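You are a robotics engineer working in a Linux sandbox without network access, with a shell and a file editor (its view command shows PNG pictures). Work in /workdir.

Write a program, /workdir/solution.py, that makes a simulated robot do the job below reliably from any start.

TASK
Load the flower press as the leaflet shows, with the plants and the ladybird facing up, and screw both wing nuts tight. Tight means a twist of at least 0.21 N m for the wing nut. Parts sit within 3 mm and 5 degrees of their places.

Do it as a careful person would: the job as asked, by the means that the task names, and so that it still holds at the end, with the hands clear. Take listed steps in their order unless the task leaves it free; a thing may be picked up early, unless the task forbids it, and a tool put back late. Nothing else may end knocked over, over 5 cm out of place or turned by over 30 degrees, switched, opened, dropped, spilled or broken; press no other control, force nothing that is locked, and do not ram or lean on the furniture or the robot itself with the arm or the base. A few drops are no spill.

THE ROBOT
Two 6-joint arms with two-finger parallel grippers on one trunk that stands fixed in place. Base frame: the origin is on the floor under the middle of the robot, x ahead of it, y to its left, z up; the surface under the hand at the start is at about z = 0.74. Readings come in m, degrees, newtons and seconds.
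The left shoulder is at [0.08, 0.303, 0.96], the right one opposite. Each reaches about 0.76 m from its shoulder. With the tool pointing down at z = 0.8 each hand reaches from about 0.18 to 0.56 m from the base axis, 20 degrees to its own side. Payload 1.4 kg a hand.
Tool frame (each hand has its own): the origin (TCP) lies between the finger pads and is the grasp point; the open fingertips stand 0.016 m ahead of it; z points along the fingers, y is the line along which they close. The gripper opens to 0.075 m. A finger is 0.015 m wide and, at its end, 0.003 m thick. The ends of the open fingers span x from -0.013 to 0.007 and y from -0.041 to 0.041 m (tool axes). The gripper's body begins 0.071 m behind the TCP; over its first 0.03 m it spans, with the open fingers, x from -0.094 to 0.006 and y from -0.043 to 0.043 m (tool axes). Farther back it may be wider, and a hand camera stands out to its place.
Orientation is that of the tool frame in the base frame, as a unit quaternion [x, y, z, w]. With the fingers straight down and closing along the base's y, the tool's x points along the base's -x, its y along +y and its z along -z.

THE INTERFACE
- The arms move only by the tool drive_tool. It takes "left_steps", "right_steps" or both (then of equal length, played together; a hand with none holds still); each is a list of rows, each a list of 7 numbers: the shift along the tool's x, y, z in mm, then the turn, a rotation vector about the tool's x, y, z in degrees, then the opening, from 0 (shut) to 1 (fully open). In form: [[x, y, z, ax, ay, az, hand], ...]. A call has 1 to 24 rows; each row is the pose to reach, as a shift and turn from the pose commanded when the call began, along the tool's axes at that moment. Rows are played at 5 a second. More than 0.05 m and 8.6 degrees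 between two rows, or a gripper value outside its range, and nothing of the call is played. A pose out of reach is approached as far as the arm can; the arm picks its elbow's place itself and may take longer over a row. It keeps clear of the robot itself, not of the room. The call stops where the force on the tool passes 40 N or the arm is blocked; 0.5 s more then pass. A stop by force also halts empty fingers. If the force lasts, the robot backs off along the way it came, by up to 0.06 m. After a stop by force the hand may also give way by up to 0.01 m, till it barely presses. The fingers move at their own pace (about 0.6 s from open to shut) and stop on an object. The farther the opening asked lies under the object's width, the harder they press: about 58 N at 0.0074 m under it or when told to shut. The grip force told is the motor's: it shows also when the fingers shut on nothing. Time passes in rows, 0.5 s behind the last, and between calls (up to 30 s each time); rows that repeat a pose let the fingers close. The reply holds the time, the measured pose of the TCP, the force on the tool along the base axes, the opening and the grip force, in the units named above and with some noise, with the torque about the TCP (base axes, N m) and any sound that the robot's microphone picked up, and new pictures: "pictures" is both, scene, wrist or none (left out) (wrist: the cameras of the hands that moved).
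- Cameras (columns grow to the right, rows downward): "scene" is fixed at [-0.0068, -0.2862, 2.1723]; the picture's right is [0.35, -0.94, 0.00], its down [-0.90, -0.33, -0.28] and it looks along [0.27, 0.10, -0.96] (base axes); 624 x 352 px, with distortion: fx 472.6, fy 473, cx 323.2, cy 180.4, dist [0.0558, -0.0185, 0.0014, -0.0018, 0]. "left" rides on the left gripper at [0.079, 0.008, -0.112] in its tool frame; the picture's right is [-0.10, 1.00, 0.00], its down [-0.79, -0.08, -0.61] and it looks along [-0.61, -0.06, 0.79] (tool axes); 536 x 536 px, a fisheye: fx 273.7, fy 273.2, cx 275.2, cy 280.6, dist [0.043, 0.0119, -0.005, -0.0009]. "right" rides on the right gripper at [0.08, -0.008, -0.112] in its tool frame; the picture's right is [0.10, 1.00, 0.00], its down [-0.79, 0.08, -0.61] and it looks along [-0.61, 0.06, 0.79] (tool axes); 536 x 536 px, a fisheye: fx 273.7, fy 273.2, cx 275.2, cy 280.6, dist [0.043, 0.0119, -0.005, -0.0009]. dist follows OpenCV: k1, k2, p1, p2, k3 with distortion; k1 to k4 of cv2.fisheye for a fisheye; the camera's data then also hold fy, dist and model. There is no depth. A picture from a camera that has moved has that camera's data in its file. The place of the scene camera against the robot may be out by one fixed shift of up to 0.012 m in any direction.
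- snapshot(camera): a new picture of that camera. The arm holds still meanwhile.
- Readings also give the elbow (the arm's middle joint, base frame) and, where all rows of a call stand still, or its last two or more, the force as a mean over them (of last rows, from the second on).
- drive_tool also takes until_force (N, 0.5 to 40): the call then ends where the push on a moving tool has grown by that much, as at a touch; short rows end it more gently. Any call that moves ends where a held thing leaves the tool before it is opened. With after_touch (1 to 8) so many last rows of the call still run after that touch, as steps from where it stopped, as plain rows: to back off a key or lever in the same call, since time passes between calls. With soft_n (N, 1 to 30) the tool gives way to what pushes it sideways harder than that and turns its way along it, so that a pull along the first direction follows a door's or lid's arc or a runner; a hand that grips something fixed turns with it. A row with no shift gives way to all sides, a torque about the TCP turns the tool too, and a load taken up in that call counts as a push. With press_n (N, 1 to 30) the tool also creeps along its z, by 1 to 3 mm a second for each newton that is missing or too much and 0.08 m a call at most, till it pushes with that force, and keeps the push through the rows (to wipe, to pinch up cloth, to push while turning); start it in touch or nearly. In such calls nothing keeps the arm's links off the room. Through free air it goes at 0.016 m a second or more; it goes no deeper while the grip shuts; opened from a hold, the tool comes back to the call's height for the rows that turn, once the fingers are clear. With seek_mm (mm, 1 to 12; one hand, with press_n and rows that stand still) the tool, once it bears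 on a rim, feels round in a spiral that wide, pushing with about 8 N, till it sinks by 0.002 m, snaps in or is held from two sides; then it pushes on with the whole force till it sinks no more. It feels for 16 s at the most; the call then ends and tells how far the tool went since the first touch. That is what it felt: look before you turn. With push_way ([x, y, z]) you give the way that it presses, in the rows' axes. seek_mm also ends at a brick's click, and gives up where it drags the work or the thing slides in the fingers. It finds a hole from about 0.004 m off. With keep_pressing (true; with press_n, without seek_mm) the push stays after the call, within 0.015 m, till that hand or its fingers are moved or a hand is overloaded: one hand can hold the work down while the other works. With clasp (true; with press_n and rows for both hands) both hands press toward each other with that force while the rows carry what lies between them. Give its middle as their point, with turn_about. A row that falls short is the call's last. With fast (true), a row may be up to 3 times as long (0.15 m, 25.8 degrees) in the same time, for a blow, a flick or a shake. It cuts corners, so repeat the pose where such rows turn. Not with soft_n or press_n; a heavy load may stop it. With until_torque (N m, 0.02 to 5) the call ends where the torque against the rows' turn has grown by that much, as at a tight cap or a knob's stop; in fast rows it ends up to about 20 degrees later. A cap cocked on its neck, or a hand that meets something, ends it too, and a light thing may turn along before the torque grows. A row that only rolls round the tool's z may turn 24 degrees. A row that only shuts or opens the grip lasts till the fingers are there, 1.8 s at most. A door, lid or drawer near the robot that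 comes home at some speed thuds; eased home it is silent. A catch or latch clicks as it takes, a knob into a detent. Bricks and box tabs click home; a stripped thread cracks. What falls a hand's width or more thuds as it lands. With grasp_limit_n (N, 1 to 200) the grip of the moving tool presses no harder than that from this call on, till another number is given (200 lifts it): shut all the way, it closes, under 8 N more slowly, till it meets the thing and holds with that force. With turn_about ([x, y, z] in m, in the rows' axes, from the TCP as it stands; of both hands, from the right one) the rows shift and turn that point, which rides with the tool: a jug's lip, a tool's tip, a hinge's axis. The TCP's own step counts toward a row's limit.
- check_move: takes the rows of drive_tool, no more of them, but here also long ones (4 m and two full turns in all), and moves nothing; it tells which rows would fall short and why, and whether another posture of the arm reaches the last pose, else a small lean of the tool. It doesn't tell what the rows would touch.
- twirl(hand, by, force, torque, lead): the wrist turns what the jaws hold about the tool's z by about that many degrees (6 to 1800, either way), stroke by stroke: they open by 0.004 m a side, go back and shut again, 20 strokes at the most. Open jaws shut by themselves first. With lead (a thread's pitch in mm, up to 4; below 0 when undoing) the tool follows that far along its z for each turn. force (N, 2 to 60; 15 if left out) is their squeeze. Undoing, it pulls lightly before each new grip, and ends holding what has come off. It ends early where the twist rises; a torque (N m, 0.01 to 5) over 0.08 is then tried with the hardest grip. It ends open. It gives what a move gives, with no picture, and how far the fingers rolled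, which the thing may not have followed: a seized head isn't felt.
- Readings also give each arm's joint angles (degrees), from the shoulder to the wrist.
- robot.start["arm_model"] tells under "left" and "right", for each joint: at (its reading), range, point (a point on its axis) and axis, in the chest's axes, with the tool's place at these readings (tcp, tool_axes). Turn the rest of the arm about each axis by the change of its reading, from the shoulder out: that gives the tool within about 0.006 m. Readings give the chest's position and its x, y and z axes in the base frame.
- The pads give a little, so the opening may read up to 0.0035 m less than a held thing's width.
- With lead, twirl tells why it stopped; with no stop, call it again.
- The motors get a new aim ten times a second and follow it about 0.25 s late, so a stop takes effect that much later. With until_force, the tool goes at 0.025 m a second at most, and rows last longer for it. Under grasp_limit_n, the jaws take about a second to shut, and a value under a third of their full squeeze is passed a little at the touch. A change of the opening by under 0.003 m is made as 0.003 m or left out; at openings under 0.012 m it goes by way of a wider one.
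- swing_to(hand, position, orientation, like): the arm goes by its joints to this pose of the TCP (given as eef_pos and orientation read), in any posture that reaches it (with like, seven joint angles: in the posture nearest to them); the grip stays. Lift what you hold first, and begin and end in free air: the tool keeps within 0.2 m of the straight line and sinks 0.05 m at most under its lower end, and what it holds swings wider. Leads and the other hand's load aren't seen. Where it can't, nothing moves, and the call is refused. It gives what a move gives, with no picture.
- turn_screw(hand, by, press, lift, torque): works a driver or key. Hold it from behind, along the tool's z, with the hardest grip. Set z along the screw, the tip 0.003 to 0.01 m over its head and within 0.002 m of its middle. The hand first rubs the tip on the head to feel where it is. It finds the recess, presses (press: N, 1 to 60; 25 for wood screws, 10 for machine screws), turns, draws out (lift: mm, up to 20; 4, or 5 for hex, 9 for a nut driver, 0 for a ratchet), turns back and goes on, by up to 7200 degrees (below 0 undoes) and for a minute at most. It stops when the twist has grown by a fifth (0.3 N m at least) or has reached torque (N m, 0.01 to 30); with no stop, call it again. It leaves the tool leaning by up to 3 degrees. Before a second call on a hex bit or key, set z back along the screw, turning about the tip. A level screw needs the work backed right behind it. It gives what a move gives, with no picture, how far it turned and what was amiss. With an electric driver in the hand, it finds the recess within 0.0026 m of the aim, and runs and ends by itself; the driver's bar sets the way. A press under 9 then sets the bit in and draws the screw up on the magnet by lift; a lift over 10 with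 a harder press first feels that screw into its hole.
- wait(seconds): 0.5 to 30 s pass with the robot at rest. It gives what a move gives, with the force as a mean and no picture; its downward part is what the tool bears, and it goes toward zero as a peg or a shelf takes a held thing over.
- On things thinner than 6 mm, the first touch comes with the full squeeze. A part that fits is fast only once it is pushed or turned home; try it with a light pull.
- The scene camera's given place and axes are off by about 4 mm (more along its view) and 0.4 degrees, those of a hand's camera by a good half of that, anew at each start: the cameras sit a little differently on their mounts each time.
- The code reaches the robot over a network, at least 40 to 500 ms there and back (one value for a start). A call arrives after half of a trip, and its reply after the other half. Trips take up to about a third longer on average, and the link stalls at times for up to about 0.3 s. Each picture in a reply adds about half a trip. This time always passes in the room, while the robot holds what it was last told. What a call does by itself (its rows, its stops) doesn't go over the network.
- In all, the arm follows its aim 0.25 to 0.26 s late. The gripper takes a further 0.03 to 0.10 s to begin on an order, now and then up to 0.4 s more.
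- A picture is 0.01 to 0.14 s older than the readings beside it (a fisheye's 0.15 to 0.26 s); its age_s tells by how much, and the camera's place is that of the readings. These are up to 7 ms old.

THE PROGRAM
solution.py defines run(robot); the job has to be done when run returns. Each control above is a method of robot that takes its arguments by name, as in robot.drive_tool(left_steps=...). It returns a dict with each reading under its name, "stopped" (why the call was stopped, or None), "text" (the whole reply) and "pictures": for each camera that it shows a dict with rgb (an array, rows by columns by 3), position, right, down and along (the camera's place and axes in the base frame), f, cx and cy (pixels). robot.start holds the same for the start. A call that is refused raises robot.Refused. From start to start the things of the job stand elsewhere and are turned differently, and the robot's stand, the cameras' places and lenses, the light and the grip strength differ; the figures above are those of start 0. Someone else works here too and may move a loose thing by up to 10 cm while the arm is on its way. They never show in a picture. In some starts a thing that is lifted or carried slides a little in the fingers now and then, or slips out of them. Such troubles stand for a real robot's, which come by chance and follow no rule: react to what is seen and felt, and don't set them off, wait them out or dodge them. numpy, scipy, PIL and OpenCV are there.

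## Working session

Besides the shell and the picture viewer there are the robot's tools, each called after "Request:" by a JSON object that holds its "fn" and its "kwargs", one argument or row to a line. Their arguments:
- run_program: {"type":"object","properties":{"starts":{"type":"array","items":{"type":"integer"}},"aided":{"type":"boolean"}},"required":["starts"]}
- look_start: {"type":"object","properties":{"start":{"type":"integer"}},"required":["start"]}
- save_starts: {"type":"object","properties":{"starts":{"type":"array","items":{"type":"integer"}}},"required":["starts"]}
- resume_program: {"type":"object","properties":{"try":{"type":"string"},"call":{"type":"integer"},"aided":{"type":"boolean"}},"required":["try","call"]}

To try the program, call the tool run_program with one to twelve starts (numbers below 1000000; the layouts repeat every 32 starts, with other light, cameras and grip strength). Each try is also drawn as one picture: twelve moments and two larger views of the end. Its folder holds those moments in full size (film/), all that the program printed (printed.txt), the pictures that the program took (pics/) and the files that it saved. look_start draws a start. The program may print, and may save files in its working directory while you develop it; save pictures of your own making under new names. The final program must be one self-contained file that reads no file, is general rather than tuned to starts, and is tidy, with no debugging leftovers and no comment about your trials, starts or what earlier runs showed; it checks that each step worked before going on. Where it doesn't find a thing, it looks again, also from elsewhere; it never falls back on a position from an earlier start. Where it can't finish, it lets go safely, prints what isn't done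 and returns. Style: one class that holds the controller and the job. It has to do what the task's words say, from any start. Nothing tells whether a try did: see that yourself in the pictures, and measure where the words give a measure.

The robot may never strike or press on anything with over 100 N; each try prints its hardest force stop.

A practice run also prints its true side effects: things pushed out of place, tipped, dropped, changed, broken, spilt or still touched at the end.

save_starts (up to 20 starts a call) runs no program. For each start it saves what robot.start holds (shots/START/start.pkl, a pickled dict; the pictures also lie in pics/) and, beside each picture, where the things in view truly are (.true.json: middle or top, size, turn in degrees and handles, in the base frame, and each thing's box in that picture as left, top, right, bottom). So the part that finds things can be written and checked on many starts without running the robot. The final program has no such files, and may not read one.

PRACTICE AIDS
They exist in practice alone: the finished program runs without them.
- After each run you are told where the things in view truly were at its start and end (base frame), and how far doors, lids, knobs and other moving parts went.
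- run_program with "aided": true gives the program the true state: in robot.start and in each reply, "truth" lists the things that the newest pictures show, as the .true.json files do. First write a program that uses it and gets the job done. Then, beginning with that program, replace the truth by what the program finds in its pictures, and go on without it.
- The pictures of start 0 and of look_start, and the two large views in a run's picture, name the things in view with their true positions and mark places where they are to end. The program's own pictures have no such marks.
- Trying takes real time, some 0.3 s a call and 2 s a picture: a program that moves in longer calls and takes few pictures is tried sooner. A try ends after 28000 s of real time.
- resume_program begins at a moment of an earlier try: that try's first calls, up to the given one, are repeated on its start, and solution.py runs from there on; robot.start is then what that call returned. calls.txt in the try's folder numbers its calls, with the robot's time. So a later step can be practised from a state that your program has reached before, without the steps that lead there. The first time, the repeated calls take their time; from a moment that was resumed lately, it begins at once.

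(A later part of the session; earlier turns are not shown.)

```bash
cd /workdir; mkdir -p dev view; cat > dev/tab.py <<'E'
import json,pickle,numpy as np,sys
for s in range(32):
    th={}
    L=[]
    for c in ['scene','right','left']:
        for t in json.load(open(f'shots/{s}/pics/000_{c}.true.json'))['things']:
            k=(t['name'],tuple(t['centre']))
            th[k]=t
    st=pickle.load(open(f'shots/{s}/start.pkl','rb'))
    print('---',s,'L',st['left_eef_pos'],'R',st['right_eef_pos'],'chest',st['chest position'], 'cam',st['pictures']['scene']['position'],st['pictures']['scene']['f'],st['pictures']['scene']['rgb'].shape,st['pictures']['right']['rgb'].shape,st['pictures']['right']['f'])
    print('   '+'; '.join(f"{t['name'][:12]} {t['centre'][0]:.3f},{t['centre'][1]:.3f},{t['centre'][2]:.3f} y{t['yaw']:.0f}"+(f" t{t['tilt']}" if t['tilt'] else '') for k,t in sorted(th.items()) if any(w in t['name'] for w in ['press','blotter','card','lady','wing','drying'])))
E
python3 dev/tab.py; python3 -c "
import cv2,numpy,scipy;print(cv2.__version__,numpy.__version__,scipy.__version__)"; which gcc g++; python3 -c "import torch"; python3 -c "import sklearn"; python3 -c "import matplotlib"
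```

```text
--- 0 L [0.3158, 0.3478, 0.9526] R [0.3281, -0.3499, 0.9562] chest [0.0002, 0.0, 0.96] cam [-0.0068 -0.2862  2.1723] 472.6 (352, 624, 3) (536, 536, 3) 273.7
   corrugated c 0.335,-0.022,0.754 y-100; corrugated c 0.411,-0.466,0.754 y-79; daisy blotte 0.424,-0.038,0.753 y-100; fern blotter 0.500,-0.449,0.753 y-79; flower press 0.423,-0.284,0.762 y166; ladybird boa 0.512,-0.054,0.756 y-100; wing nut 0.302,-0.557,0.747 y-14 t90; wing nut 0.588,-0.135,0.747 y-91 t90
--- 1 L [0.2725, -0.0136, 0.9578] R [0.3174, -0.3692, 0.9562] chest [-0.0002, -0.0002, 0.9602] cam [ 0.0929 -0.2781  1.7512] 393.5 (352, 624, 3) (536, 536, 3) 273.7
   corrugated c 0.367,-0.034,0.754 y-82; corrugated c 0.394,-0.514,0.754 y-94; daisy blotte 0.457,-0.022,0.753 y-82; drying rest 0.439,-0.516,0.746 y-94; drying rest 0.457,-0.022,0.746 y-82; fern blotter 0.484,-0.519,0.753 y-94; flower press 0.491,-0.281,0.762 y7; flower press 0.705,-0.330,0.873 y-85; ladybird boa 0.546,-0.009,0.756 y-82; wing nut 0.285,-0.207,0.747 y81 t90; wing nut 0.300,-0.582,0.747 y-177 t90
--- 2 L [0.3159, 0.3464, 0.9551] R [0.2669, -0.29, 1.0237] chest [-0.0, 0.0, 0.9599] cam [-0.2856  1.4137  1.1855] 472.6 (352, 624, 3) (536, 536, 3) 273.7
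   corrugated c 0.433,-0.020,0.754 y-106; corrugated c 0.537,-0.482,0.754 y-92; daisy blotte 0.520,-0.045,0.753 y-106; fern blotter 0.627,-0.485,0.753 y-92; flower press 0.500,-0.247,0.762 y-87; ladybird boa 0.606,-0.070,0.756 y-106; wing nut 0.441,-0.483,0.747 y-164 t90; wing nut 0.603,-0.313,0.747 y-94 t90
--- 3 L [0.2714, -0.0112, 0.9592] R [0.3125, -0.3769, 0.9999] chest [-0.0, -0.0001, 0.9601] cam [-0.294   0.2921  1.1344] 472.6 (352, 624, 3) (536, 536, 3) 273.7
   corrugated c 0.306,-0.028,0.754 y-102; corrugated c 0.422,-0.453,0.754 y-108; daisy blotte 0.394,-0.047,0.753 y-102; drying rest 0.394,-0.047,0.746 y-102; drying rest 0.465,-0.467,0.746 y-108; fern blotter 0.508,-0.481,0.753 y-108; flower press 0.380,-0.314,0.762 y-177; ladybird boa 0.481,-0.066,0.756 y-102; wing nut 0.431,-0.233,0.747 y138 t90; wing nut 0.510,-0.228,0.747 y115 t90
--- 4 L [0.3162, 0.3461, 0.9561] R [0.2665, -0.2899, 1.0093] chest [0.0, 0.0, 0.9598] cam [-0.0291  1.5248  1.166 ] 472.6 (352, 624, 3) (536, 536, 3) 273.7
   corrugated c 0.320,-0.059,0.754 y-73; corrugated c 0.407,-0.516,0.754 y-83; daisy blotte 0.406,-0.033,0.753 y-73; fern blotter 0.496,-0.504,0.753 y-83; flower press 0.328,-0.314,0.762 y72; ladybird boa 0.492,-0.007,0.756 y-73; wing nut 0.507,-0.347,0.747 y172 t90; wing nut 0.534,-0.220,0.747 y94 t90
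--- 5 L [0.3158, 0.3478, 0.9544] R [0.2371, -0.3486, 0.9559] chest [-0.0001, -0.0001, 0.9598] cam [-0.2757 -0.7708  1.1742] 472.6 (352, 624, 3) (536, 536, 3) 273.7
   corrugated c 0.409,-0.084,0.754 y-79; corrugated c 0.520,-0.529,0.754 y-60; daisy blotte 0.497,-0.066,0.753 y-79; fern blotter 0.597,-0.484,0.753 y-60; flower press 0.511,-0.285,0.762 y-132; ladybird boa 0.585,-0.049,0.756 y-79; wing nut 0.373,-0.350,0.747 y-8 t90; wing nut 0.413,-0.529,0.747 y87 t90
--- 6 L [0.315, 0.3464, 0.9543] R [0.2867, -0.4214, 0.9967] chest [-0.0001, -0.0001, 0.9601] cam [0.0341 0.6815 1.2523] 472.6 (352, 624, 3) (536, 536, 3) 273.7
   corrugated c 0.402,-0.023,0.754 y-100; corrugated c 0.529,-0.522,0.754 y-52; daisy blotte 0.491,-0.039,0.753 y-100; fern blotter 0.601,-0.467,0.753 y-52; flower press 0.463,-0.321,0.762 y12; ladybird boa 0.580,-0.055,0.756 y-100; wing nut 0.511,-0.195,0.747 y-81 t90; wing nut 0.565,-0.231,0.747 y-41 t90
--- 7 L [0.3121, 0.3584, 0.9552] R [0.3365, -0.3366, 0.9564] chest [0.0, -0.0, 0.9599] cam [-0.2036 -0.7409  1.2255] 472.6 (352, 624, 3) (536, 536, 3) 273.7
   corrugated c 0.369,-0.044,0.754 y-90; corrugated c 0.509,-0.402,0.754 y-101; daisy blotte 0.459,-0.044,0.753 y-90; fern blotter 0.598,-0.420,0.753 y-101; flower press 0.549,-0.205,0.762 y-154; ladybird boa 0.549,-0.044,0.756 y-90; wing nut 0.368,-0.286,0.747 y-150 t90; wing nut 0.429,-0.387,0.747 y-75 t90
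--- 8 L [0.3139, 0.3528, 0.9534] R [0.235, -0.3132, 0.9558] chest [-0.0001, -0.0002, 0.9601] cam [0.1622 0.1405 1.8324] 353.7 (352, 624, 3) (536, 536, 3) 273.7
   corrugated c 0.430,-0.025,0.754 y-96; corrugated c 0.533,-0.509,0.754 y-101; daisy blotte 0.520,-0.035,0.753 y-96; fern blotter 0.621,-0.526,0.753 y-101; flower press 0.473,-0.172,0.762 y-7; ladybird boa 0.609,-0.045,0.756 y-96; wing nut 0.482,-0.266,0.747 y-149 t90; wing nut 0.498,-0.370,0.747 y27 t90
--- 9 L [0.2692, -0.0047, 0.9847] R [0.2446, -0.3071, 0.956] chest [-0.0, 0.0, 0.96] cam [-0.0039  1.1601  1.4385] 472.6 (352, 624, 3) (536, 536, 3) 273.7
   corrugated c 0.475,-0.087,0.754 y-76; corrugated c 0.499,-0.474,0.754 y-76; daisy blotte 0.562,-0.066,0.753 y-76; drying rest 0.542,-0.463,0.746 y-76; drying rest 0.562,-0.066,0.746 y-76; fern blotter 0.586,-0.452,0.753 y-76; flower press 0.441,-0.333,0.762 y-180; ladybird boa 0.649,-0.045,0.756 y-76; wing nut 0.364,-0.124,0.747 y-43 t90; wing nut 0.465,-0.597,0.747 y99 t90
--- 10 L [0.3154, 0.3468, 0.956] R [0.2936, -0.3776, 0.9559] chest [-0.0002, 0.0001, 0.9599] cam [ 0.1858 -0.0126  1.8602] 472.6 (352, 624, 3) (536, 536, 3) 273.7
   corrugated c 0.433,-0.085,0.754 y-74; corrugated c 0.515,-0.439,0.754 y-102; daisy blotte 0.520,-0.059,0.753 y-74; fern blotter 0.603,-0.458,0.753 y-102; flower press 0.390,-0.373,0.762 y89; ladybird boa 0.606,-0.034,0.756 y-74; wing nut 0.525,-0.230,0.747 y141 t90; wing nut 0.579,-0.272,0.747 y-179 t90
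--- 11 L [0.3154, 0.3469, 0.9513] R [0.2327, -0.3579, 0.9547] chest [0.0001, -0.0001, 0.9598] cam [-0.3238 -0.7842  1.1196] 472.6 (352, 624, 3) (536, 536, 3) 273.7
   corrugated c 0.358,-0.155,0.754 y-60; corrugated c 0.393,-0.552,0.754 y-67; daisy blotte 0.436,-0.110,0.753 y-60; fern blotter 0.476,-0.516,0.753 y-67; flower press 0.526,-0.331,0.762 y-88; ladybird boa 0.514,-0.064,0.756 y-60; wing nut 0.336,-0.318,0.747 y147 t90; wing nut 0.418,-0.345,0.747 y-178 t90
--- 12 L [0.3154, 0.3471, 0.954] R [0.3073, -0.3284, 0.976] chest [0.0001, 0.0001, 0.96] cam [-0.2036 -0.7673  1.1892] 472.6 (352, 624, 3) (536, 536, 3) 273.7
   corrugated c 0.439,-0.066,0.754 y-98; corrugated c 0.519,-0.460,0.754 y-85; daisy blotte 0.528,-0.078,0.753 y-98; fern blotter 0.609,-0.452,0.753 y-85; flower press 0.397,-0.433,0.762 y-57; ladybird boa 0.617,-0.090,0.756 y-98; wing nut 0.420,-0.241,0.747 y21 t90; wing nut 0.495,-0.313,0.747 y72 t90
--- 13 L [0.2645, -0.0513, 0.9601] R [0.2553, -0.2987, 1.0166] chest [-0.0002, -0.0001, 0.9598] cam [0.0871 0.458  1.0565] 472.6 (352, 624, 3) (536, 536, 3) 273.7
   corrugated c 0.366,-0.084,0.754 y-85; corrugated c 0.427,-0.532,0.754 y-100; daisy blotte 0.455,-0.076,0.753 y-85; drying rest 0.455,-0.076,0.746 y-85; fern blotter 0.516,-0.548,0.753 y-100; flower press 0.417,-0.328,0.762 y-99; ladybird boa 0.545,-0.067,0.756 y-85; wing nut 0.345,-0.341,0.747 y-61 t90; wing nut 0.587,-0.466,0.747 y-81 t90
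--- 14 L [0.3162, 0.3467, 0.9543] R [0.1849, -0.627, 0.9571] chest [-0.0001, -0.0001, 0.96] cam [-0.2839 -0.7397  1.233 ] 472.6 (352, 624, 3) (536, 536, 3) 273.7
   corrugated c 0.442,-0.079,0.754 y-66; corrugated c 0.458,-0.466,0.754 y-110; daisy blotte 0.524,-0.042,0.753 y-66; fern blotter 0.542,-0.497,0.753 y-110; flower press 0.470,-0.270,0.762 y-120; ladybird boa 0.606,-0.005,0.756 y-66; wing nut 0.356,-0.528,0.747 y-135 t90; wing nut 0.397,-0.613,0.747 y-91 t90
--- 15 L [0.267, -0.048, 0.96] R [0.3036, -0.4209, 0.9558] chest [0.0, 0.0001, 0.9599] cam [0.0779 0.5325 1.0396] 472.6 (352, 624, 3) (536, 536, 3) 273.7
   corrugated c 0.377,-0.076,0.754 y-68; corrugated c 0.431,-0.494,0.754 y-87; daisy blotte 0.460,-0.041,0.753 y-68; drying rest 0.460,-0.041,0.746 y-68; drying rest 0.476,-0.492,0.746 y-87; fern blotter 0.521,-0.489,0.753 y-87; flower press 0.502,-0.293,0.762 y-164; ladybird boa 0.543,-0.007,0.756 y-68; wing nut 0.332,-0.512,0.747 y0 t90; wing nut 0.617,-0.352,0.747 y76 t90
--- 16 L [0.2692, -0.0139, 0.9586] R [0.263, -0.2944, 0.9815] chest [-0.0, 0.0, 0.96] cam [0.2576 0.5226 1.1127] 448.0 (352, 624, 3) (536, 536, 3) 273.7
   corrugated c 0.285,-0.057,0.754 y-89; corrugated c 0.383,-0.470,0.754 y-90; daisy blotte 0.375,-0.056,0.753 y-89; drying rest 0.375,-0.056,0.746 y-89; drying rest 0.428,-0.470,0.746 y-90; fern blotter 0.473,-0.470,0.753 y-90; flower press 0.492,-0.293,0.762 y177; ladybird boa 0.465,-0.054,0.756 y-89; wing nut 0.318,-0.345,0.747 y99 t90; wing nut 0.524,-0.183,0.747 y-126 t90
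--- 17 L [0.3134, 0.3595, 0.9814] R [0.3211, -0.3814, 0.9765] chest [0.0, 0.0, 0.96] cam [-0.2976 -0.7434  1.2067] 472.6 (352, 624, 3) (536, 536, 3) 273.7
   corrugated c 0.395,-0.403,0.754 y-91; corrugated c 0.456,-0.022,0.754 y-93; daisy blotte 0.546,-0.027,0.753 y-93; drying rest 0.440,-0.403,0.746 y-91; fern blotter 0.485,-0.404,0.753 y-91; flower press 0.460,-0.185,0.762 y12; ladybird boa 0.635,-0.031,0.756 y-93; wing nut 0.308,-0.215,0.747 y-176 t90; wing nut 0.470,-0.263,0.747 y130 t90
--- 18 L [0.3153, 0.3468, 0.9557] R [0.1857, -0.6255, 0.9568] chest [0.0002, 0.0, 0.96] cam [0.1963 0.1218 1.8736] 291.0 (352, 624, 3) (536, 536, 3) 273.7
   corrugated c 0.452,-0.095,0.754 y-111; corrugated c 0.488,-0.553,0.754 y-111; daisy blotte 0.536,-0.127,0.753 y-111; fern blotter 0.572,-0.585,0.753 y-111; flower press 0.570,-0.292,0.762 y178; ladybird boa 0.620,-0.159,0.756 y-111; wing nut 0.367,-0.408,0.747 y-96 t90; wing nut 0.371,-0.282,0.747 y10 t90
--- 19 L [0.316, 0.3478, 0.9556] R [0.2615, -0.2941, 0.9557] chest [-0.0001, -0.0, 0.96] cam [ 0.2647 -0.1197  1.8636] 428.8 (352, 624, 3) (536, 536, 3) 273.7
   corrugated c 0.375,-0.035,0.754 y-93; corrugated c 0.449,-0.519,0.754 y-84; daisy blotte 0.465,-0.041,0.753 y-93; fern blotter 0.539,-0.509,0.753 y-84; flower press 0.506,-0.229,0.762 y-128; ladybird boa 0.555,-0.046,0.756 y-93; wing nut 0.385,-0.223,0.747 y-17 t90; wing nut 0.679,-0.311,0.747 y112 t90
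--- 20 L [0.3141, 0.3587, 0.9549] R [0.2809, -0.387, 0.9878] chest [-0.0, 0.0001, 0.96] cam [-0.2353 -0.753   1.0677] 472.6 (352, 624, 3) (536, 536, 3) 273.7
   corrugated c 0.437,-0.068,0.754 y-94; corrugated c 0.561,-0.475,0.754 y-93; daisy blotte 0.527,-0.075,0.753 y-94; fern blotter 0.651,-0.479,0.753 y-93; flower press 0.503,-0.276,0.762 y-45; ladybird boa 0.616,-0.082,0.756 y-94; wing nut 0.487,-0.439,0.747 y-6 t90; wing nut 0.636,-0.202,0.747 y-52 t90
--- 21 L [0.3169, 0.3483, 0.955] R [0.2632, -0.4047, 0.9559] chest [0.0001, 0.0, 0.9602] cam [-0.4236  0.8743  1.323 ] 472.6 (352, 624, 3) (536, 536, 3) 273.7
   corrugated c 0.375,-0.059,0.754 y-90; corrugated c 0.460,-0.492,0.754 y-109; daisy blotte 0.465,-0.059,0.753 y-90; fern blotter 0.545,-0.522,0.753 y-109; flower press 0.495,-0.266,0.762 y-172; ladybird boa 0.555,-0.059,0.756 y-90; wing nut 0.323,-0.472,0.747 y40 t90; wing nut 0.349,-0.387,0.747 y25 t90
--- 22 L [0.2694, -0.0142, 0.959] R [0.2338, -0.3148, 0.9941] chest [-0.0, 0.0001, 0.9601] cam [0.391  0.5125 1.0395] 472.6 (352, 624, 3) (536, 536, 3) 273.7
   corrugated c 0.429,-0.184,0.754 y-81; corrugated c 0.513,-0.520,0.754 y-96; daisy blotte 0.518,-0.170,0.753 y-81; drying rest 0.518,-0.170,0.746 y-81; fern blotter 0.603,-0.530,0.753 y-96; flower press 0.414,-0.404,0.762 y78; ladybird boa 0.607,-0.155,0.756 y-81; wing nut 0.411,-0.049,0.747 y75 t90; wing nut 0.508,-0.364,0.747 y12 t90
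--- 23 L [0.315, 0.3473, 0.9544] R [0.1859, -0.6231, 0.955] chest [-0.0001, 0.0001, 0.9599] cam [0.1545 0.0838 1.8452] 331.5 (352, 624, 3) (536, 536, 3) 273.7
   corrugated c 0.401,-0.002,0.754 y-105; corrugated c 0.454,-0.445,0.754 y-94; daisy blotte 0.487,-0.026,0.753 y-105; fern blotter 0.544,-0.451,0.753 y-94; flower press 0.493,-0.260,0.762 y150; ladybird boa 0.574,-0.050,0.756 y-105; wing nut 0.338,-0.521,0.747 y19 t90; wing nut 0.355,-0.439,0.747 y-69 t90
--- 24 L [0.2716, -0.0084, 0.9589] R [0.2603, -0.3487, 0.9554] chest [-0.0001, -0.0, 0.96] cam [ 0.1622 -0.3494  1.7213] 345.0 (352, 624, 3) (536, 536, 3) 273.7
   corrugated c 0.310,-0.035,0.754 y-84; corrugated c 0.345,-0.481,0.754 y-58; daisy blotte 0.399,-0.024,0.753 y-84; drying rest 0.383,-0.457,0.746 y-58; drying rest 0.399,-0.024,0.746 y-84; fern blotter 0.421,-0.433,0.753 y-58; flower press 0.447,-0.251,0.762 y-140; ladybird boa 0.489,-0.014,0.756 y-84; wing nut 0.244,-0.460,0.747 y138 t90; wing nut 0.287,-0.299,0.747 y-144 t90
--- 25 L [0.3157, 0.3474, 0.953] R [0.2534, -0.3007, 0.9557] chest [-0.0001, -0.0001, 0.9599] cam [0.065  0.7542 1.0901] 472.6 (352, 624, 3) (536, 536, 3) 273.7
   corrugated c 0.366,-0.371,0.754 y-120; corrugated c 0.445,-0.055,0.754 y-82; daisy blotte 0.534,-0.043,0.753 y-82; fern blotter 0.444,-0.416,0.753 y-120; flower press 0.457,-0.221,0.762 y7; ladybird boa 0.623,-0.030,0.756 y-82; wing nut 0.289,-0.517,0.747 y135 t90; wing nut 0.317,-0.609,0.747 y-6 t90
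--- 26 L [0.2725, 0.0008, 0.9591] R [0.3195, -0.4227, 0.9561] chest [-0.0, 0.0001, 0.9598] cam [0.3326 0.5384 1.1006] 472.6 (352, 624, 3) (536, 536, 3) 273.7
   corrugated c 0.364,-0.058,0.754 y-114; corrugated c 0.458,-0.490,0.754 y-112; daisy blotte 0.446,-0.094,0.753 y-114; drying rest 0.446,-0.094,0.746 y-114; drying rest 0.499,-0.506,0.746 y-112; fern blotter 0.541,-0.523,0.753 y-112; flower press 0.419,-0.322,0.762 y-17; ladybird boa 0.529,-0.131,0.756 y-114; wing nut 0.414,-0.233,0.747 y-149 t90; wing nut 0.625,-0.364,0.747 y92 t90
--- 27 L [0.3163, 0.3472, 0.9564] R [0.2803, -0.3682, 1.0075] chest [-0.0, 0.0002, 0.9599] cam [ 0.1203 -0.24    2.2002] 472.6 (352, 624, 3) (536, 536, 3) 273.7
   corrugated c 0.443,-0.103,0.754 y-94; corrugated c 0.504,-0.488,0.754 y-82; daisy blotte 0.532,-0.110,0.753 y-94; fern blotter 0.593,-0.475,0.753 y-82; flower press 0.582,-0.255,0.762 y8; ladybird boa 0.622,-0.116,0.756 y-94; wing nut 0.353,-0.545,0.747 y82 t90; wing nut 0.462,-0.292,0.747 y-11 t90
--- 28 L [0.3161, 0.3476, 0.9546] R [0.186, -0.626, 0.9574] chest [0.0002, 0.0, 0.9599] cam [ 0.1086 -0.2109  1.8404] 472.6 (352, 624, 3) (536, 536, 3) 273.7
   corrugated c 0.354,-0.046,0.754 y-99; corrugated c 0.396,-0.476,0.754 y-89; daisy blotte 0.443,-0.061,0.753 y-99; fern blotter 0.486,-0.474,0.753 y-89; flower press 0.425,-0.262,0.762 y-134; ladybird boa 0.531,-0.075,0.756 y-99; wing nut 0.327,-0.392,0.747 y71 t90; wing nut 0.387,-0.600,0.747 y-152 t90
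--- 29 L [0.3159, 0.3464, 0.9555] R [0.3187, -0.3363, 0.9563] chest [0.0001, 0.0001, 0.9601] cam [ 0.0374 -0.2257  2.1603] 472.6 (352, 624, 3) (536, 536, 3) 273.7
   corrugated c 0.439,-0.055,0.754 y-86; corrugated c 0.520,-0.463,0.754 y-92; daisy blotte 0.529,-0.049,0.753 y-86; fern blotter 0.610,-0.467,0.753 y-92; flower press 0.422,-0.359,0.762 y-90; ladybird boa 0.619,-0.043,0.756 y-86; wing nut 0.444,-0.220,0.747 y114 t90; wing nut 0.566,-0.273,0.747 y171 t90
--- 30 L [0.2704, -0.0285, 0.9602] R [0.2979, -0.367, 1.022] chest [0.0001, 0.0, 0.9601] cam [ 0.0353 -0.3405  2.1292] 472.6 (352, 624, 3) (536, 536, 3) 273.7
   corrugated c 0.349,-0.005,0.754 y-107; corrugated c 0.460,-0.490,0.754 y-77; daisy blotte 0.435,-0.032,0.753 y-107; drying rest 0.435,-0.032,0.746 y-107; drying rest 0.504,-0.481,0.746 y-77; fern blotter 0.548,-0.471,0.753 y-77; flower press 0.412,-0.270,0.762 y102; ladybird boa 0.521,-0.059,0.756 y-107; wing nut 0.307,-0.168,0.747 y-4 t90; wing nut 0.324,-0.594,0.747 y128 t90
--- 31 L [0.3135, 0.3585, 0.9532] R [0.1987, -0.6206, 0.9596] chest [-0.0003, -0.0001, 0.9601] cam [ 0.2349 -0.2411  1.8667] 425.4 (352, 624, 3) (536, 536, 3) 273.7
   corrugated c 0.517,-0.060,0.754 y-65; corrugated c 0.542,-0.523,0.754 y-85; daisy blotte 0.599,-0.022,0.753 y-65; fern blotter 0.632,-0.515,0.753 y-85; flower press 0.574,-0.288,0.762 y-178; ladybird boa 0.680,0.017,0.756 y-65; wing nut 0.420,-0.139,0.747 y179 t90; wing nut 0.566,-0.379,0.747 y-77 t90
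4.12.0 2.3.5 1.16.1which: no gcc in (/usr/local/sbin:/usr/local/bin:/usr/sbin:/usr/bin:/sbin:/bin)
which: no g++ in (/usr/local/sbin:/usr/local/bin:/usr/sbin:/usr/bin:/sbin:/bin)
Traceback (most recent call last):
  File "<string>", line 1, in <module>
    import torch
ModuleNotFoundError: No module named 'torch'
Traceback (most recent call last):
  File "<string>", line 1, in <module>
    import sklearn
ModuleNotFoundError: No module named 'sklearn'
Traceback (most recent call last):
  File "<string>", line 1, in <module>
    import matplotlib
ModuleNotFoundError: No module named 'matplotlib'
```

```bash
cd /workdir; cat > dev/mont.py <<'E'
import pickle,numpy as np,cv2,sys
def mont(ims,cols):
    h,w=ims[0].shape[:2]
    rows=(len(ims)+cols-1)//cols
    M=np.zeros((rows*h,cols*w,3),np.uint8)
    for i,im in enumerate(ims):
        M[(i//cols)*h:(i//cols)*h+im.shape[0],(i%cols)*w:(i%cols)*w+im.shape[1]]=im
    return M
if __name__=='__main__':
  for part in range(3):
    ims=[]
    for s in range(part*12,min(32,part*12+12)):
        st=pickle.load(open(f'shots/{s}/start.pkl','rb'))
        im=st['pictures']['scene']['rgb'][:,:,::-1].copy()
        cv2.putText(im,str(s),(5,25),0,0.9,(0,0,255),2)
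        ims.append(im)
    cv2.imwrite(f'view/scenes{part}.jpg',mont(ims,3),[1,90])
E
python3 dev/mont.py
```

```text
(no output)
```

View /workdir/view/scenes0.jpg

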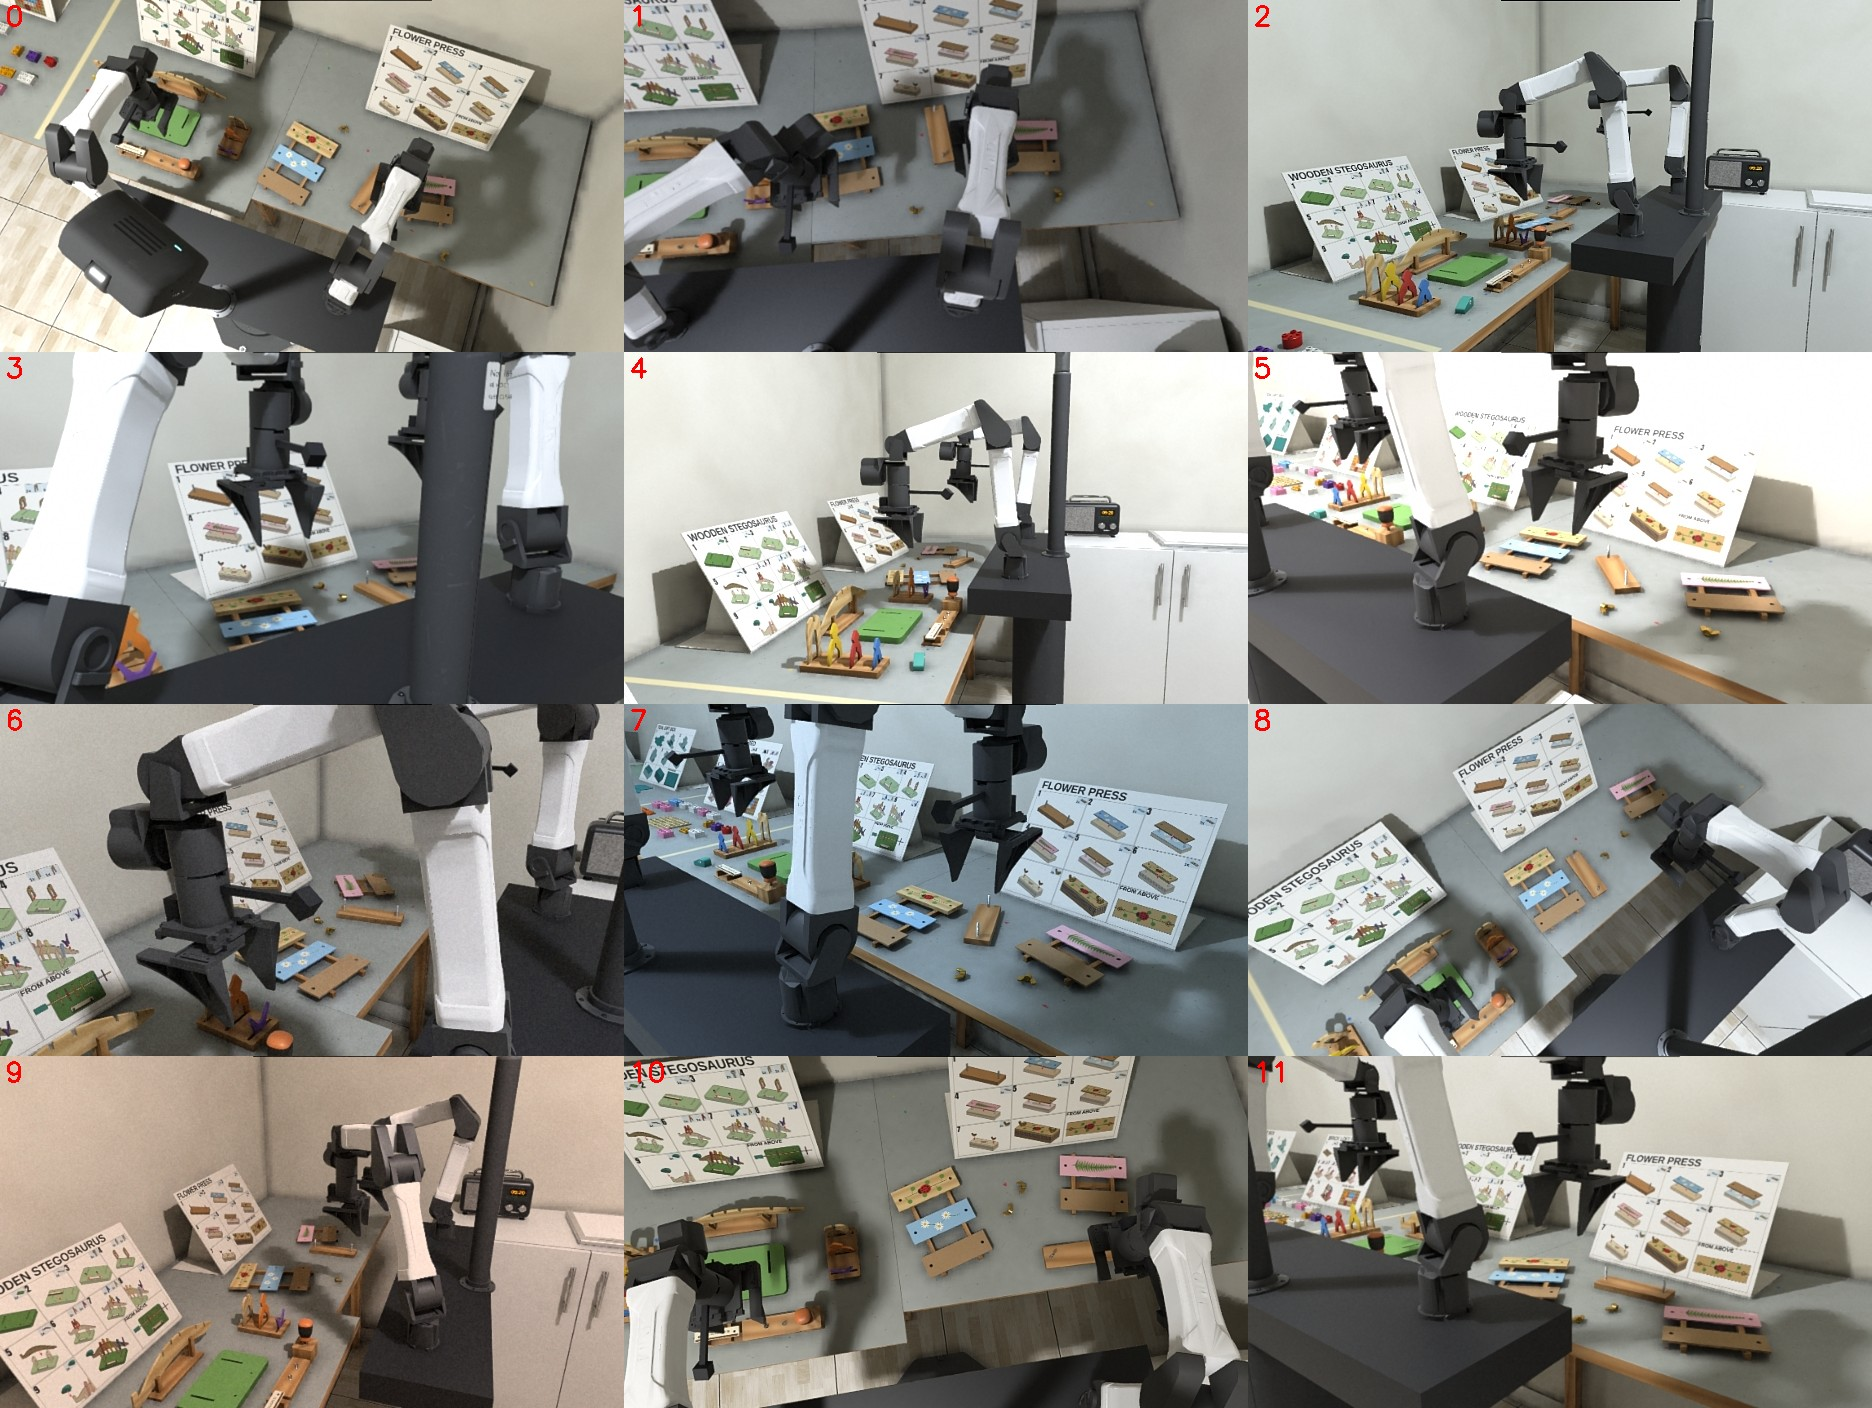

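View /workdir/view/scenes1.jpg

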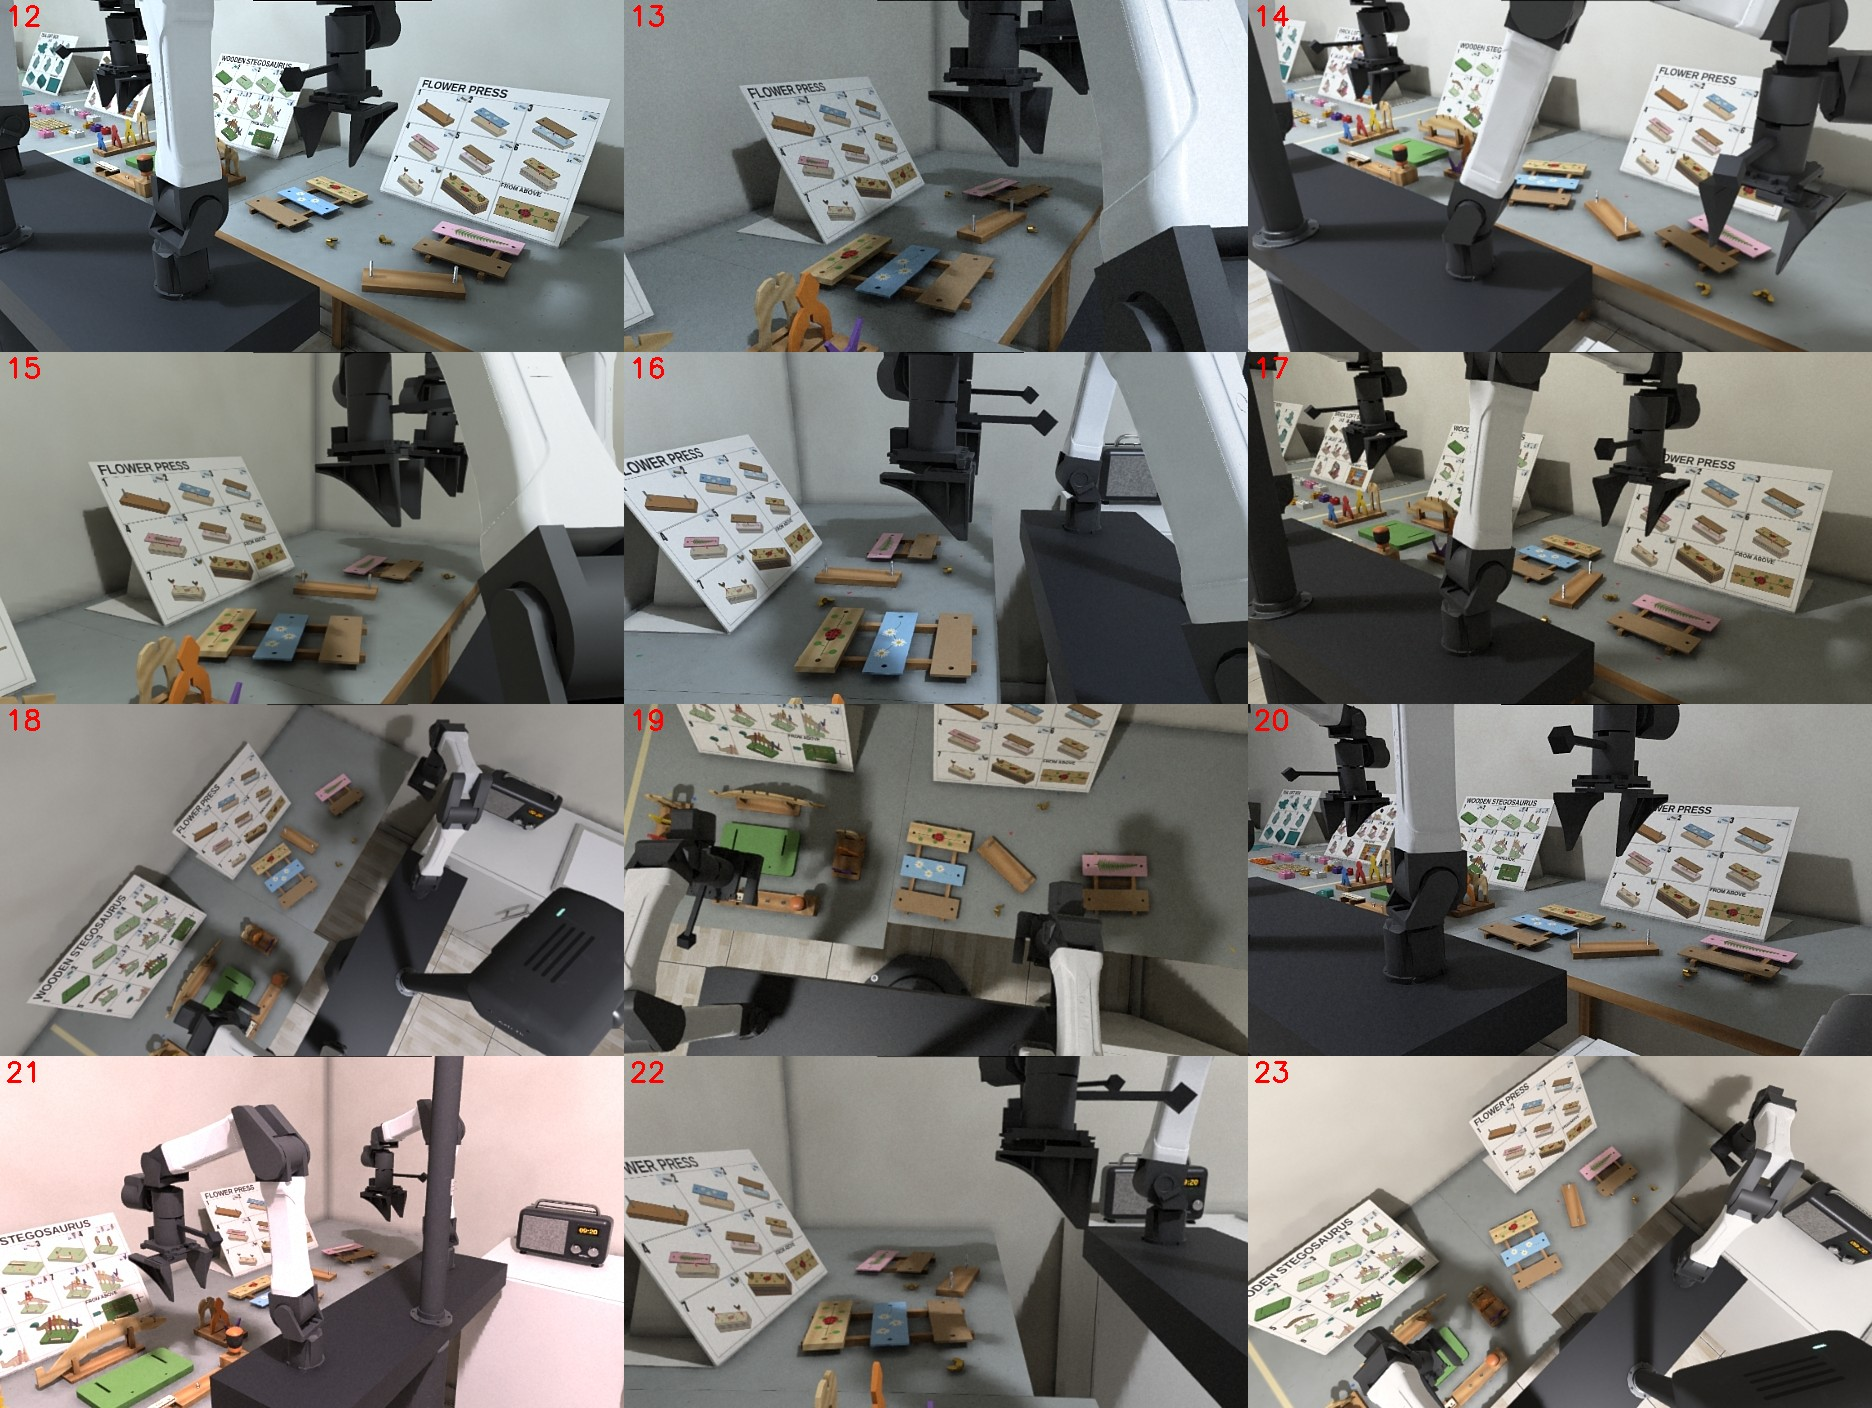

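```bash
cd /workdir; cat > solution.py <<'E'
import numpy as np, os, sys, pickle, json
from scipy.spatial.transform import Rotation as Rot
D=np.diag([-1.,1,-1])
def Rz(a): return Rot.from_euler('z',a,degrees=True).as_matrix()
def Ry(a): return Rot.from_euler('y',a,degrees=True).as_matrix()
def run(robot):
    print(os.getcwd(), os.listdir('.'), os.path.exists('/workdir/dev'), sys.version, os.cpu_count())
    s=robot.start
    print(s['truth'] if 'truth' in s else None)
    st={'p':np.array(s['right_eef_pos']),'R':Rot.from_quat(s['right_orientation']).as_matrix(),'g':1.0}
    def go(p,R,g=None,pic='wrist',**kw):
        g=st['g'] if g is None else g
        dp=st['R'].T@(np.array(p)-st['p'])*1000
        dr=Rot.from_matrix(st['R'].T@R).as_rotvec(degrees=True)
        n=int(max(1,np.ceil(np.linalg.norm(dp)/30),np.ceil(np.linalg.norm(dr)/7)))
        rows=[list(dp*(i+1)/n)+list(dr*(i+1)/n)+[g] for i in range(n)]
        rows+= [rows[-1]]*2
        r=robot.drive_tool(right_steps=rows,pictures=pic,**kw)
        st.update(p=np.array(p),R=R,g=g)
        Rm=Rot.from_quat(r['right_orientation']).as_matrix()
        print('go',np.round(p,4),'err',np.round((np.array(r['right_eef_pos'])-p)*1000,1),np.round(Rot.from_matrix(Rm@R.T).as_rotvec(degrees=True),2),r['right_contact_force'],r['stopped'],r['time'])
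        return r
    r=go([0.45,-0.33,0.93],Ry(-10)@D)
    print(r['text']); print(r.keys())
    r=go([0.55,-0.33,0.93],Rz(180)@Ry(0)@Rz(180)@Ry(-25)@D)
    r=go([0.53,-0.33,1.0],Ry(-55)@D)
    r=go([0.40,-0.33,0.95],Ry(35)@D)
    r=go([0.43,-0.284,0.83],Rz(76)@D)
    r=go([0.43,-0.284,0.80],Rz(76)@D)
    r=go([0.43,-0.284,0.86],Rz(76)@D)
    r=go([0.302,-0.557,0.86],Rz(-14)@D)
    r=go([0.302,-0.557,0.79],Rz(-14)@D)
    r=go([0.31,-0.557,0.77],Rz(-14)@D)
    r=go([0.302,-0.557,0.79],Rz(76)@D)
    r=go([0.302,-0.557,0.79],Rz(-104)@D) if False else go([0.302,-0.557,0.79],Rz(-14)@D,pic='none')
    r=go([0.302,-0.557,0.79],Rz(-104)@D)
    r=go([0.35,-0.5,0.85],Rz(0)@D)
    r=go([0.411,-0.466,0.79],Rz(-79)@D)
    print(r['truth'])
E
```

```text
(no output)
```

Request:
{"fn": "run_program", "kwargs": {
  "starts": [0],
  "aided": true
}}

```text
start 0: the program ran to its end; ended at 45 s after 15 calls; force stops 0; side effects: none; picture: runs/004_start0/film.png
truly, at the start (base frame, m): flower press base middle [0.423, -0.284, 0.762], turned 166.0 degrees; daisy blotter middle [0.424, -0.038, 0.753], turned -100.0 degrees; corrugated card middle [0.411, -0.466, 0.754], turned -79.0 degrees; fern blotter middle [0.5, -0.449, 0.753], turned -79.0 degrees; corrugated card middle [0.335, -0.022, 0.754], turned -100.0 degrees; ladybird board middle [0.512, -0.054, 0.756], turned -100.0 degrees; wing nut middle [0.588, -0.135, 0.747], turned -91.0 degrees; wing nut middle [0.302, -0.557, 0.747], turned -14.0 degrees; stubby screwdriver middle [0.283, 0.271, 0.792], turned 86.0 degrees; cross screw middle [0.283, 0.33, 0.752], turned 110.0 degrees; cross screw middle [0.283, 0.37, 0.752], turned 90.0 degrees; fittings stand middle [0.283, 0.379, 0.758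], turned -90.0 degrees; name plate middle [0.283, 0.475, 0.762], turned -90.0 degrees; dinosaur stand middle [0.414, 0.42, 0.748], turned -90.0 degrees; orange rib middle [0.428, 0.185, 0.793], turned 0.0 degrees; tail spike piece middle [0.382, 0.185, 0.768], turned 0.0 degrees
truly, at the end (base frame, m): flower press base middle [0.423, -0.284, 0.762], turned 166.0 degrees; daisy blotter middle [0.424, -0.038, 0.753], turned -100.0 degrees; corrugated card middle [0.445, -0.484, 0.756], turned -144.0 degrees; fern blotter middle [0.5, -0.449, 0.753], turned -79.0 degrees; corrugated card middle [0.335, -0.022, 0.754], turned -100.0 degrees; ladybird board middle [0.512, -0.054, 0.756], turned -100.0 degrees; wing nut middle [0.588, -0.135, 0.747], turned -91.0 degrees; wing nut middle [0.302, -0.557, 0.747], turned -14.0 degrees; drying rest middle [0.455, -0.457, 0.746], turned -79.0 degrees; stubby screwdriver middle [0.283, 0.271, 0.792], turned 86.0 degrees; cross screw middle [0.283, 0.33, 0.752], turned 110.0 degrees; cross screw middle [0.283, 0.37, 0.752], turned 90.0 degrees; fittings stand middle [0.283, 0.379, 0.758], turned -90.0 degrees; name plate middle [0.283, 0.475, 0.762], turned -90.0 degrees; dinosaur stand middle [0.414, 0.42, 0.748], turned -90.0 degrees; flower press leaflet middle [0.773, -0.391, 0.873], turned -91.0 degrees
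5, -1.4] None 40.8
go [ 0.411 -0.466  0.79 ] err [1.29e+02 1.00e-01 5.59e+01] [  0.51 -33.57   0.43] [-5.7, 2.2, 0.0] None 44.7
[{'name': 'flower press base', 'centre': [0.423, -0.284, 0.762], 'size': [0.165, 0.054, 0.045], 'yaw': 166.0, 'tilt': 0, 'foot_top_z': [0.74, 0.785]}, {'name': 'daisy blotter', 'centre': [0.424, -0.038, 0.753], 'size': [0.165, 0.054, 0.003], 'yaw': -100.0, 'tilt': 0, 'foot_top_z': [0.752, 0.755]}, {'name': 'corrugated card', 'centre': [0.445, -0.484, 0.756], 'size': [0.165, 0.054, 0.004], 'yaw': -144.0, 'tilt': 2, 'foot_top_z': [0.751, 0.761]}, {'name': 'fern blotter', 'centre': [0.5, -0.449, 0.753], 'size': [0.165, 0.054, 0.003], 'yaw': -79.0, 'tilt': 0, 'foot_top_z': [0.752, 0.755]}, {'name': 'corrugated card', 'centre': [0.335, -0.022, 0.754], 'size': [0.165, 0.054, 0.004], 'yaw': -100.0, 'tilt': 0, 'foot_top_z': [0.752, 0.756]}, {'name': 'ladybird board', 'centre': [0.512, -0.054, 0.756], 'size': [0.165, 0.054, 0.009], 'yaw': -100.0, 'tilt': 0, 'foot_top_z': [0.752, 0.761]}, {'name': 'wing nut', 'centre': [0.588, -0.135, 0.747], 'size': [0.033, 0.014, 0.018], 'yaw': -91.0, 'tilt': 90, 'foot_top_z': [0.74, 0.754]}, {'name': 'wing nut', 'centre': [0.302, -0.557, 0.747], 'size': [0.033, 0.014, 0.018], 'yaw': -14.0, 'tilt': 90, 'foot_top_z': [0.74, 0.754]}, {'name': 'drying rest', 'centre': [0.455, -0.457, 0.746], 'size': [0.106, 0.16, 0.012], 'yaw': -79.0, 'tilt': 0, 'foot_top_z': [0.74, 0.752]}, {'name': 'stubby screwdriver', 'centre': [0.283, 0.271, 0.792], 'size': [0.095, 0.036, 0.033], 'yaw': 86.0, 'tilt': 83, 'foot_top_z': [0.743, 0.841], 'handles': [[0.282, 0.267, 0.818]]}, {'name': 'cross screw', 'centre': [0.283, 0.33, 0.752], 'size': [0.009, 0.009, 0.016], 'yaw': 110.0, 'tilt': 0, 'foot_top_z': [0.744, 0.76]}, {'name': 'cross screw', 'centre':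 [0.283, 0.37, 0.752], 'size': [0.009, 0.009, 0.016], 'yaw': 90.0, 'tilt': 0, 'foot_top_z': [0.744, 0.76]}, {'name': 'fittings stand', 'centre': [0.283, 0.379, 0.758], 'size': [0.272, 0.049, 0.036], 'yaw': -90.0, 'tilt': 0, 'foot_top_z': [0.74, 0.776]}, {'name': 'name plate', 'centre': [0.283, 0.475, 0.762], 'size': [0.096, 0.022, 0.004], 'yaw': -90.0, 'tilt': 0, 'foot_top_z': [0.76, 0.764]}, {'name': 'dinosaur stand', 'centre': [0.414, 0.42, 0.748], 'size': [0.2, 0.122, 0.016], 'yaw': -90.0, 'tilt': 0, 'foot_top_z': [0.74, 0.756]}, {'name': 'flower press leaflet', 'centre': [0.773, -0.391, 0.873], 'size': [0.42, 0.193, 0.265], 'yaw': -91.0, 'tilt': 0, 'foot_top_z': [0.74, 1.005]}]
```

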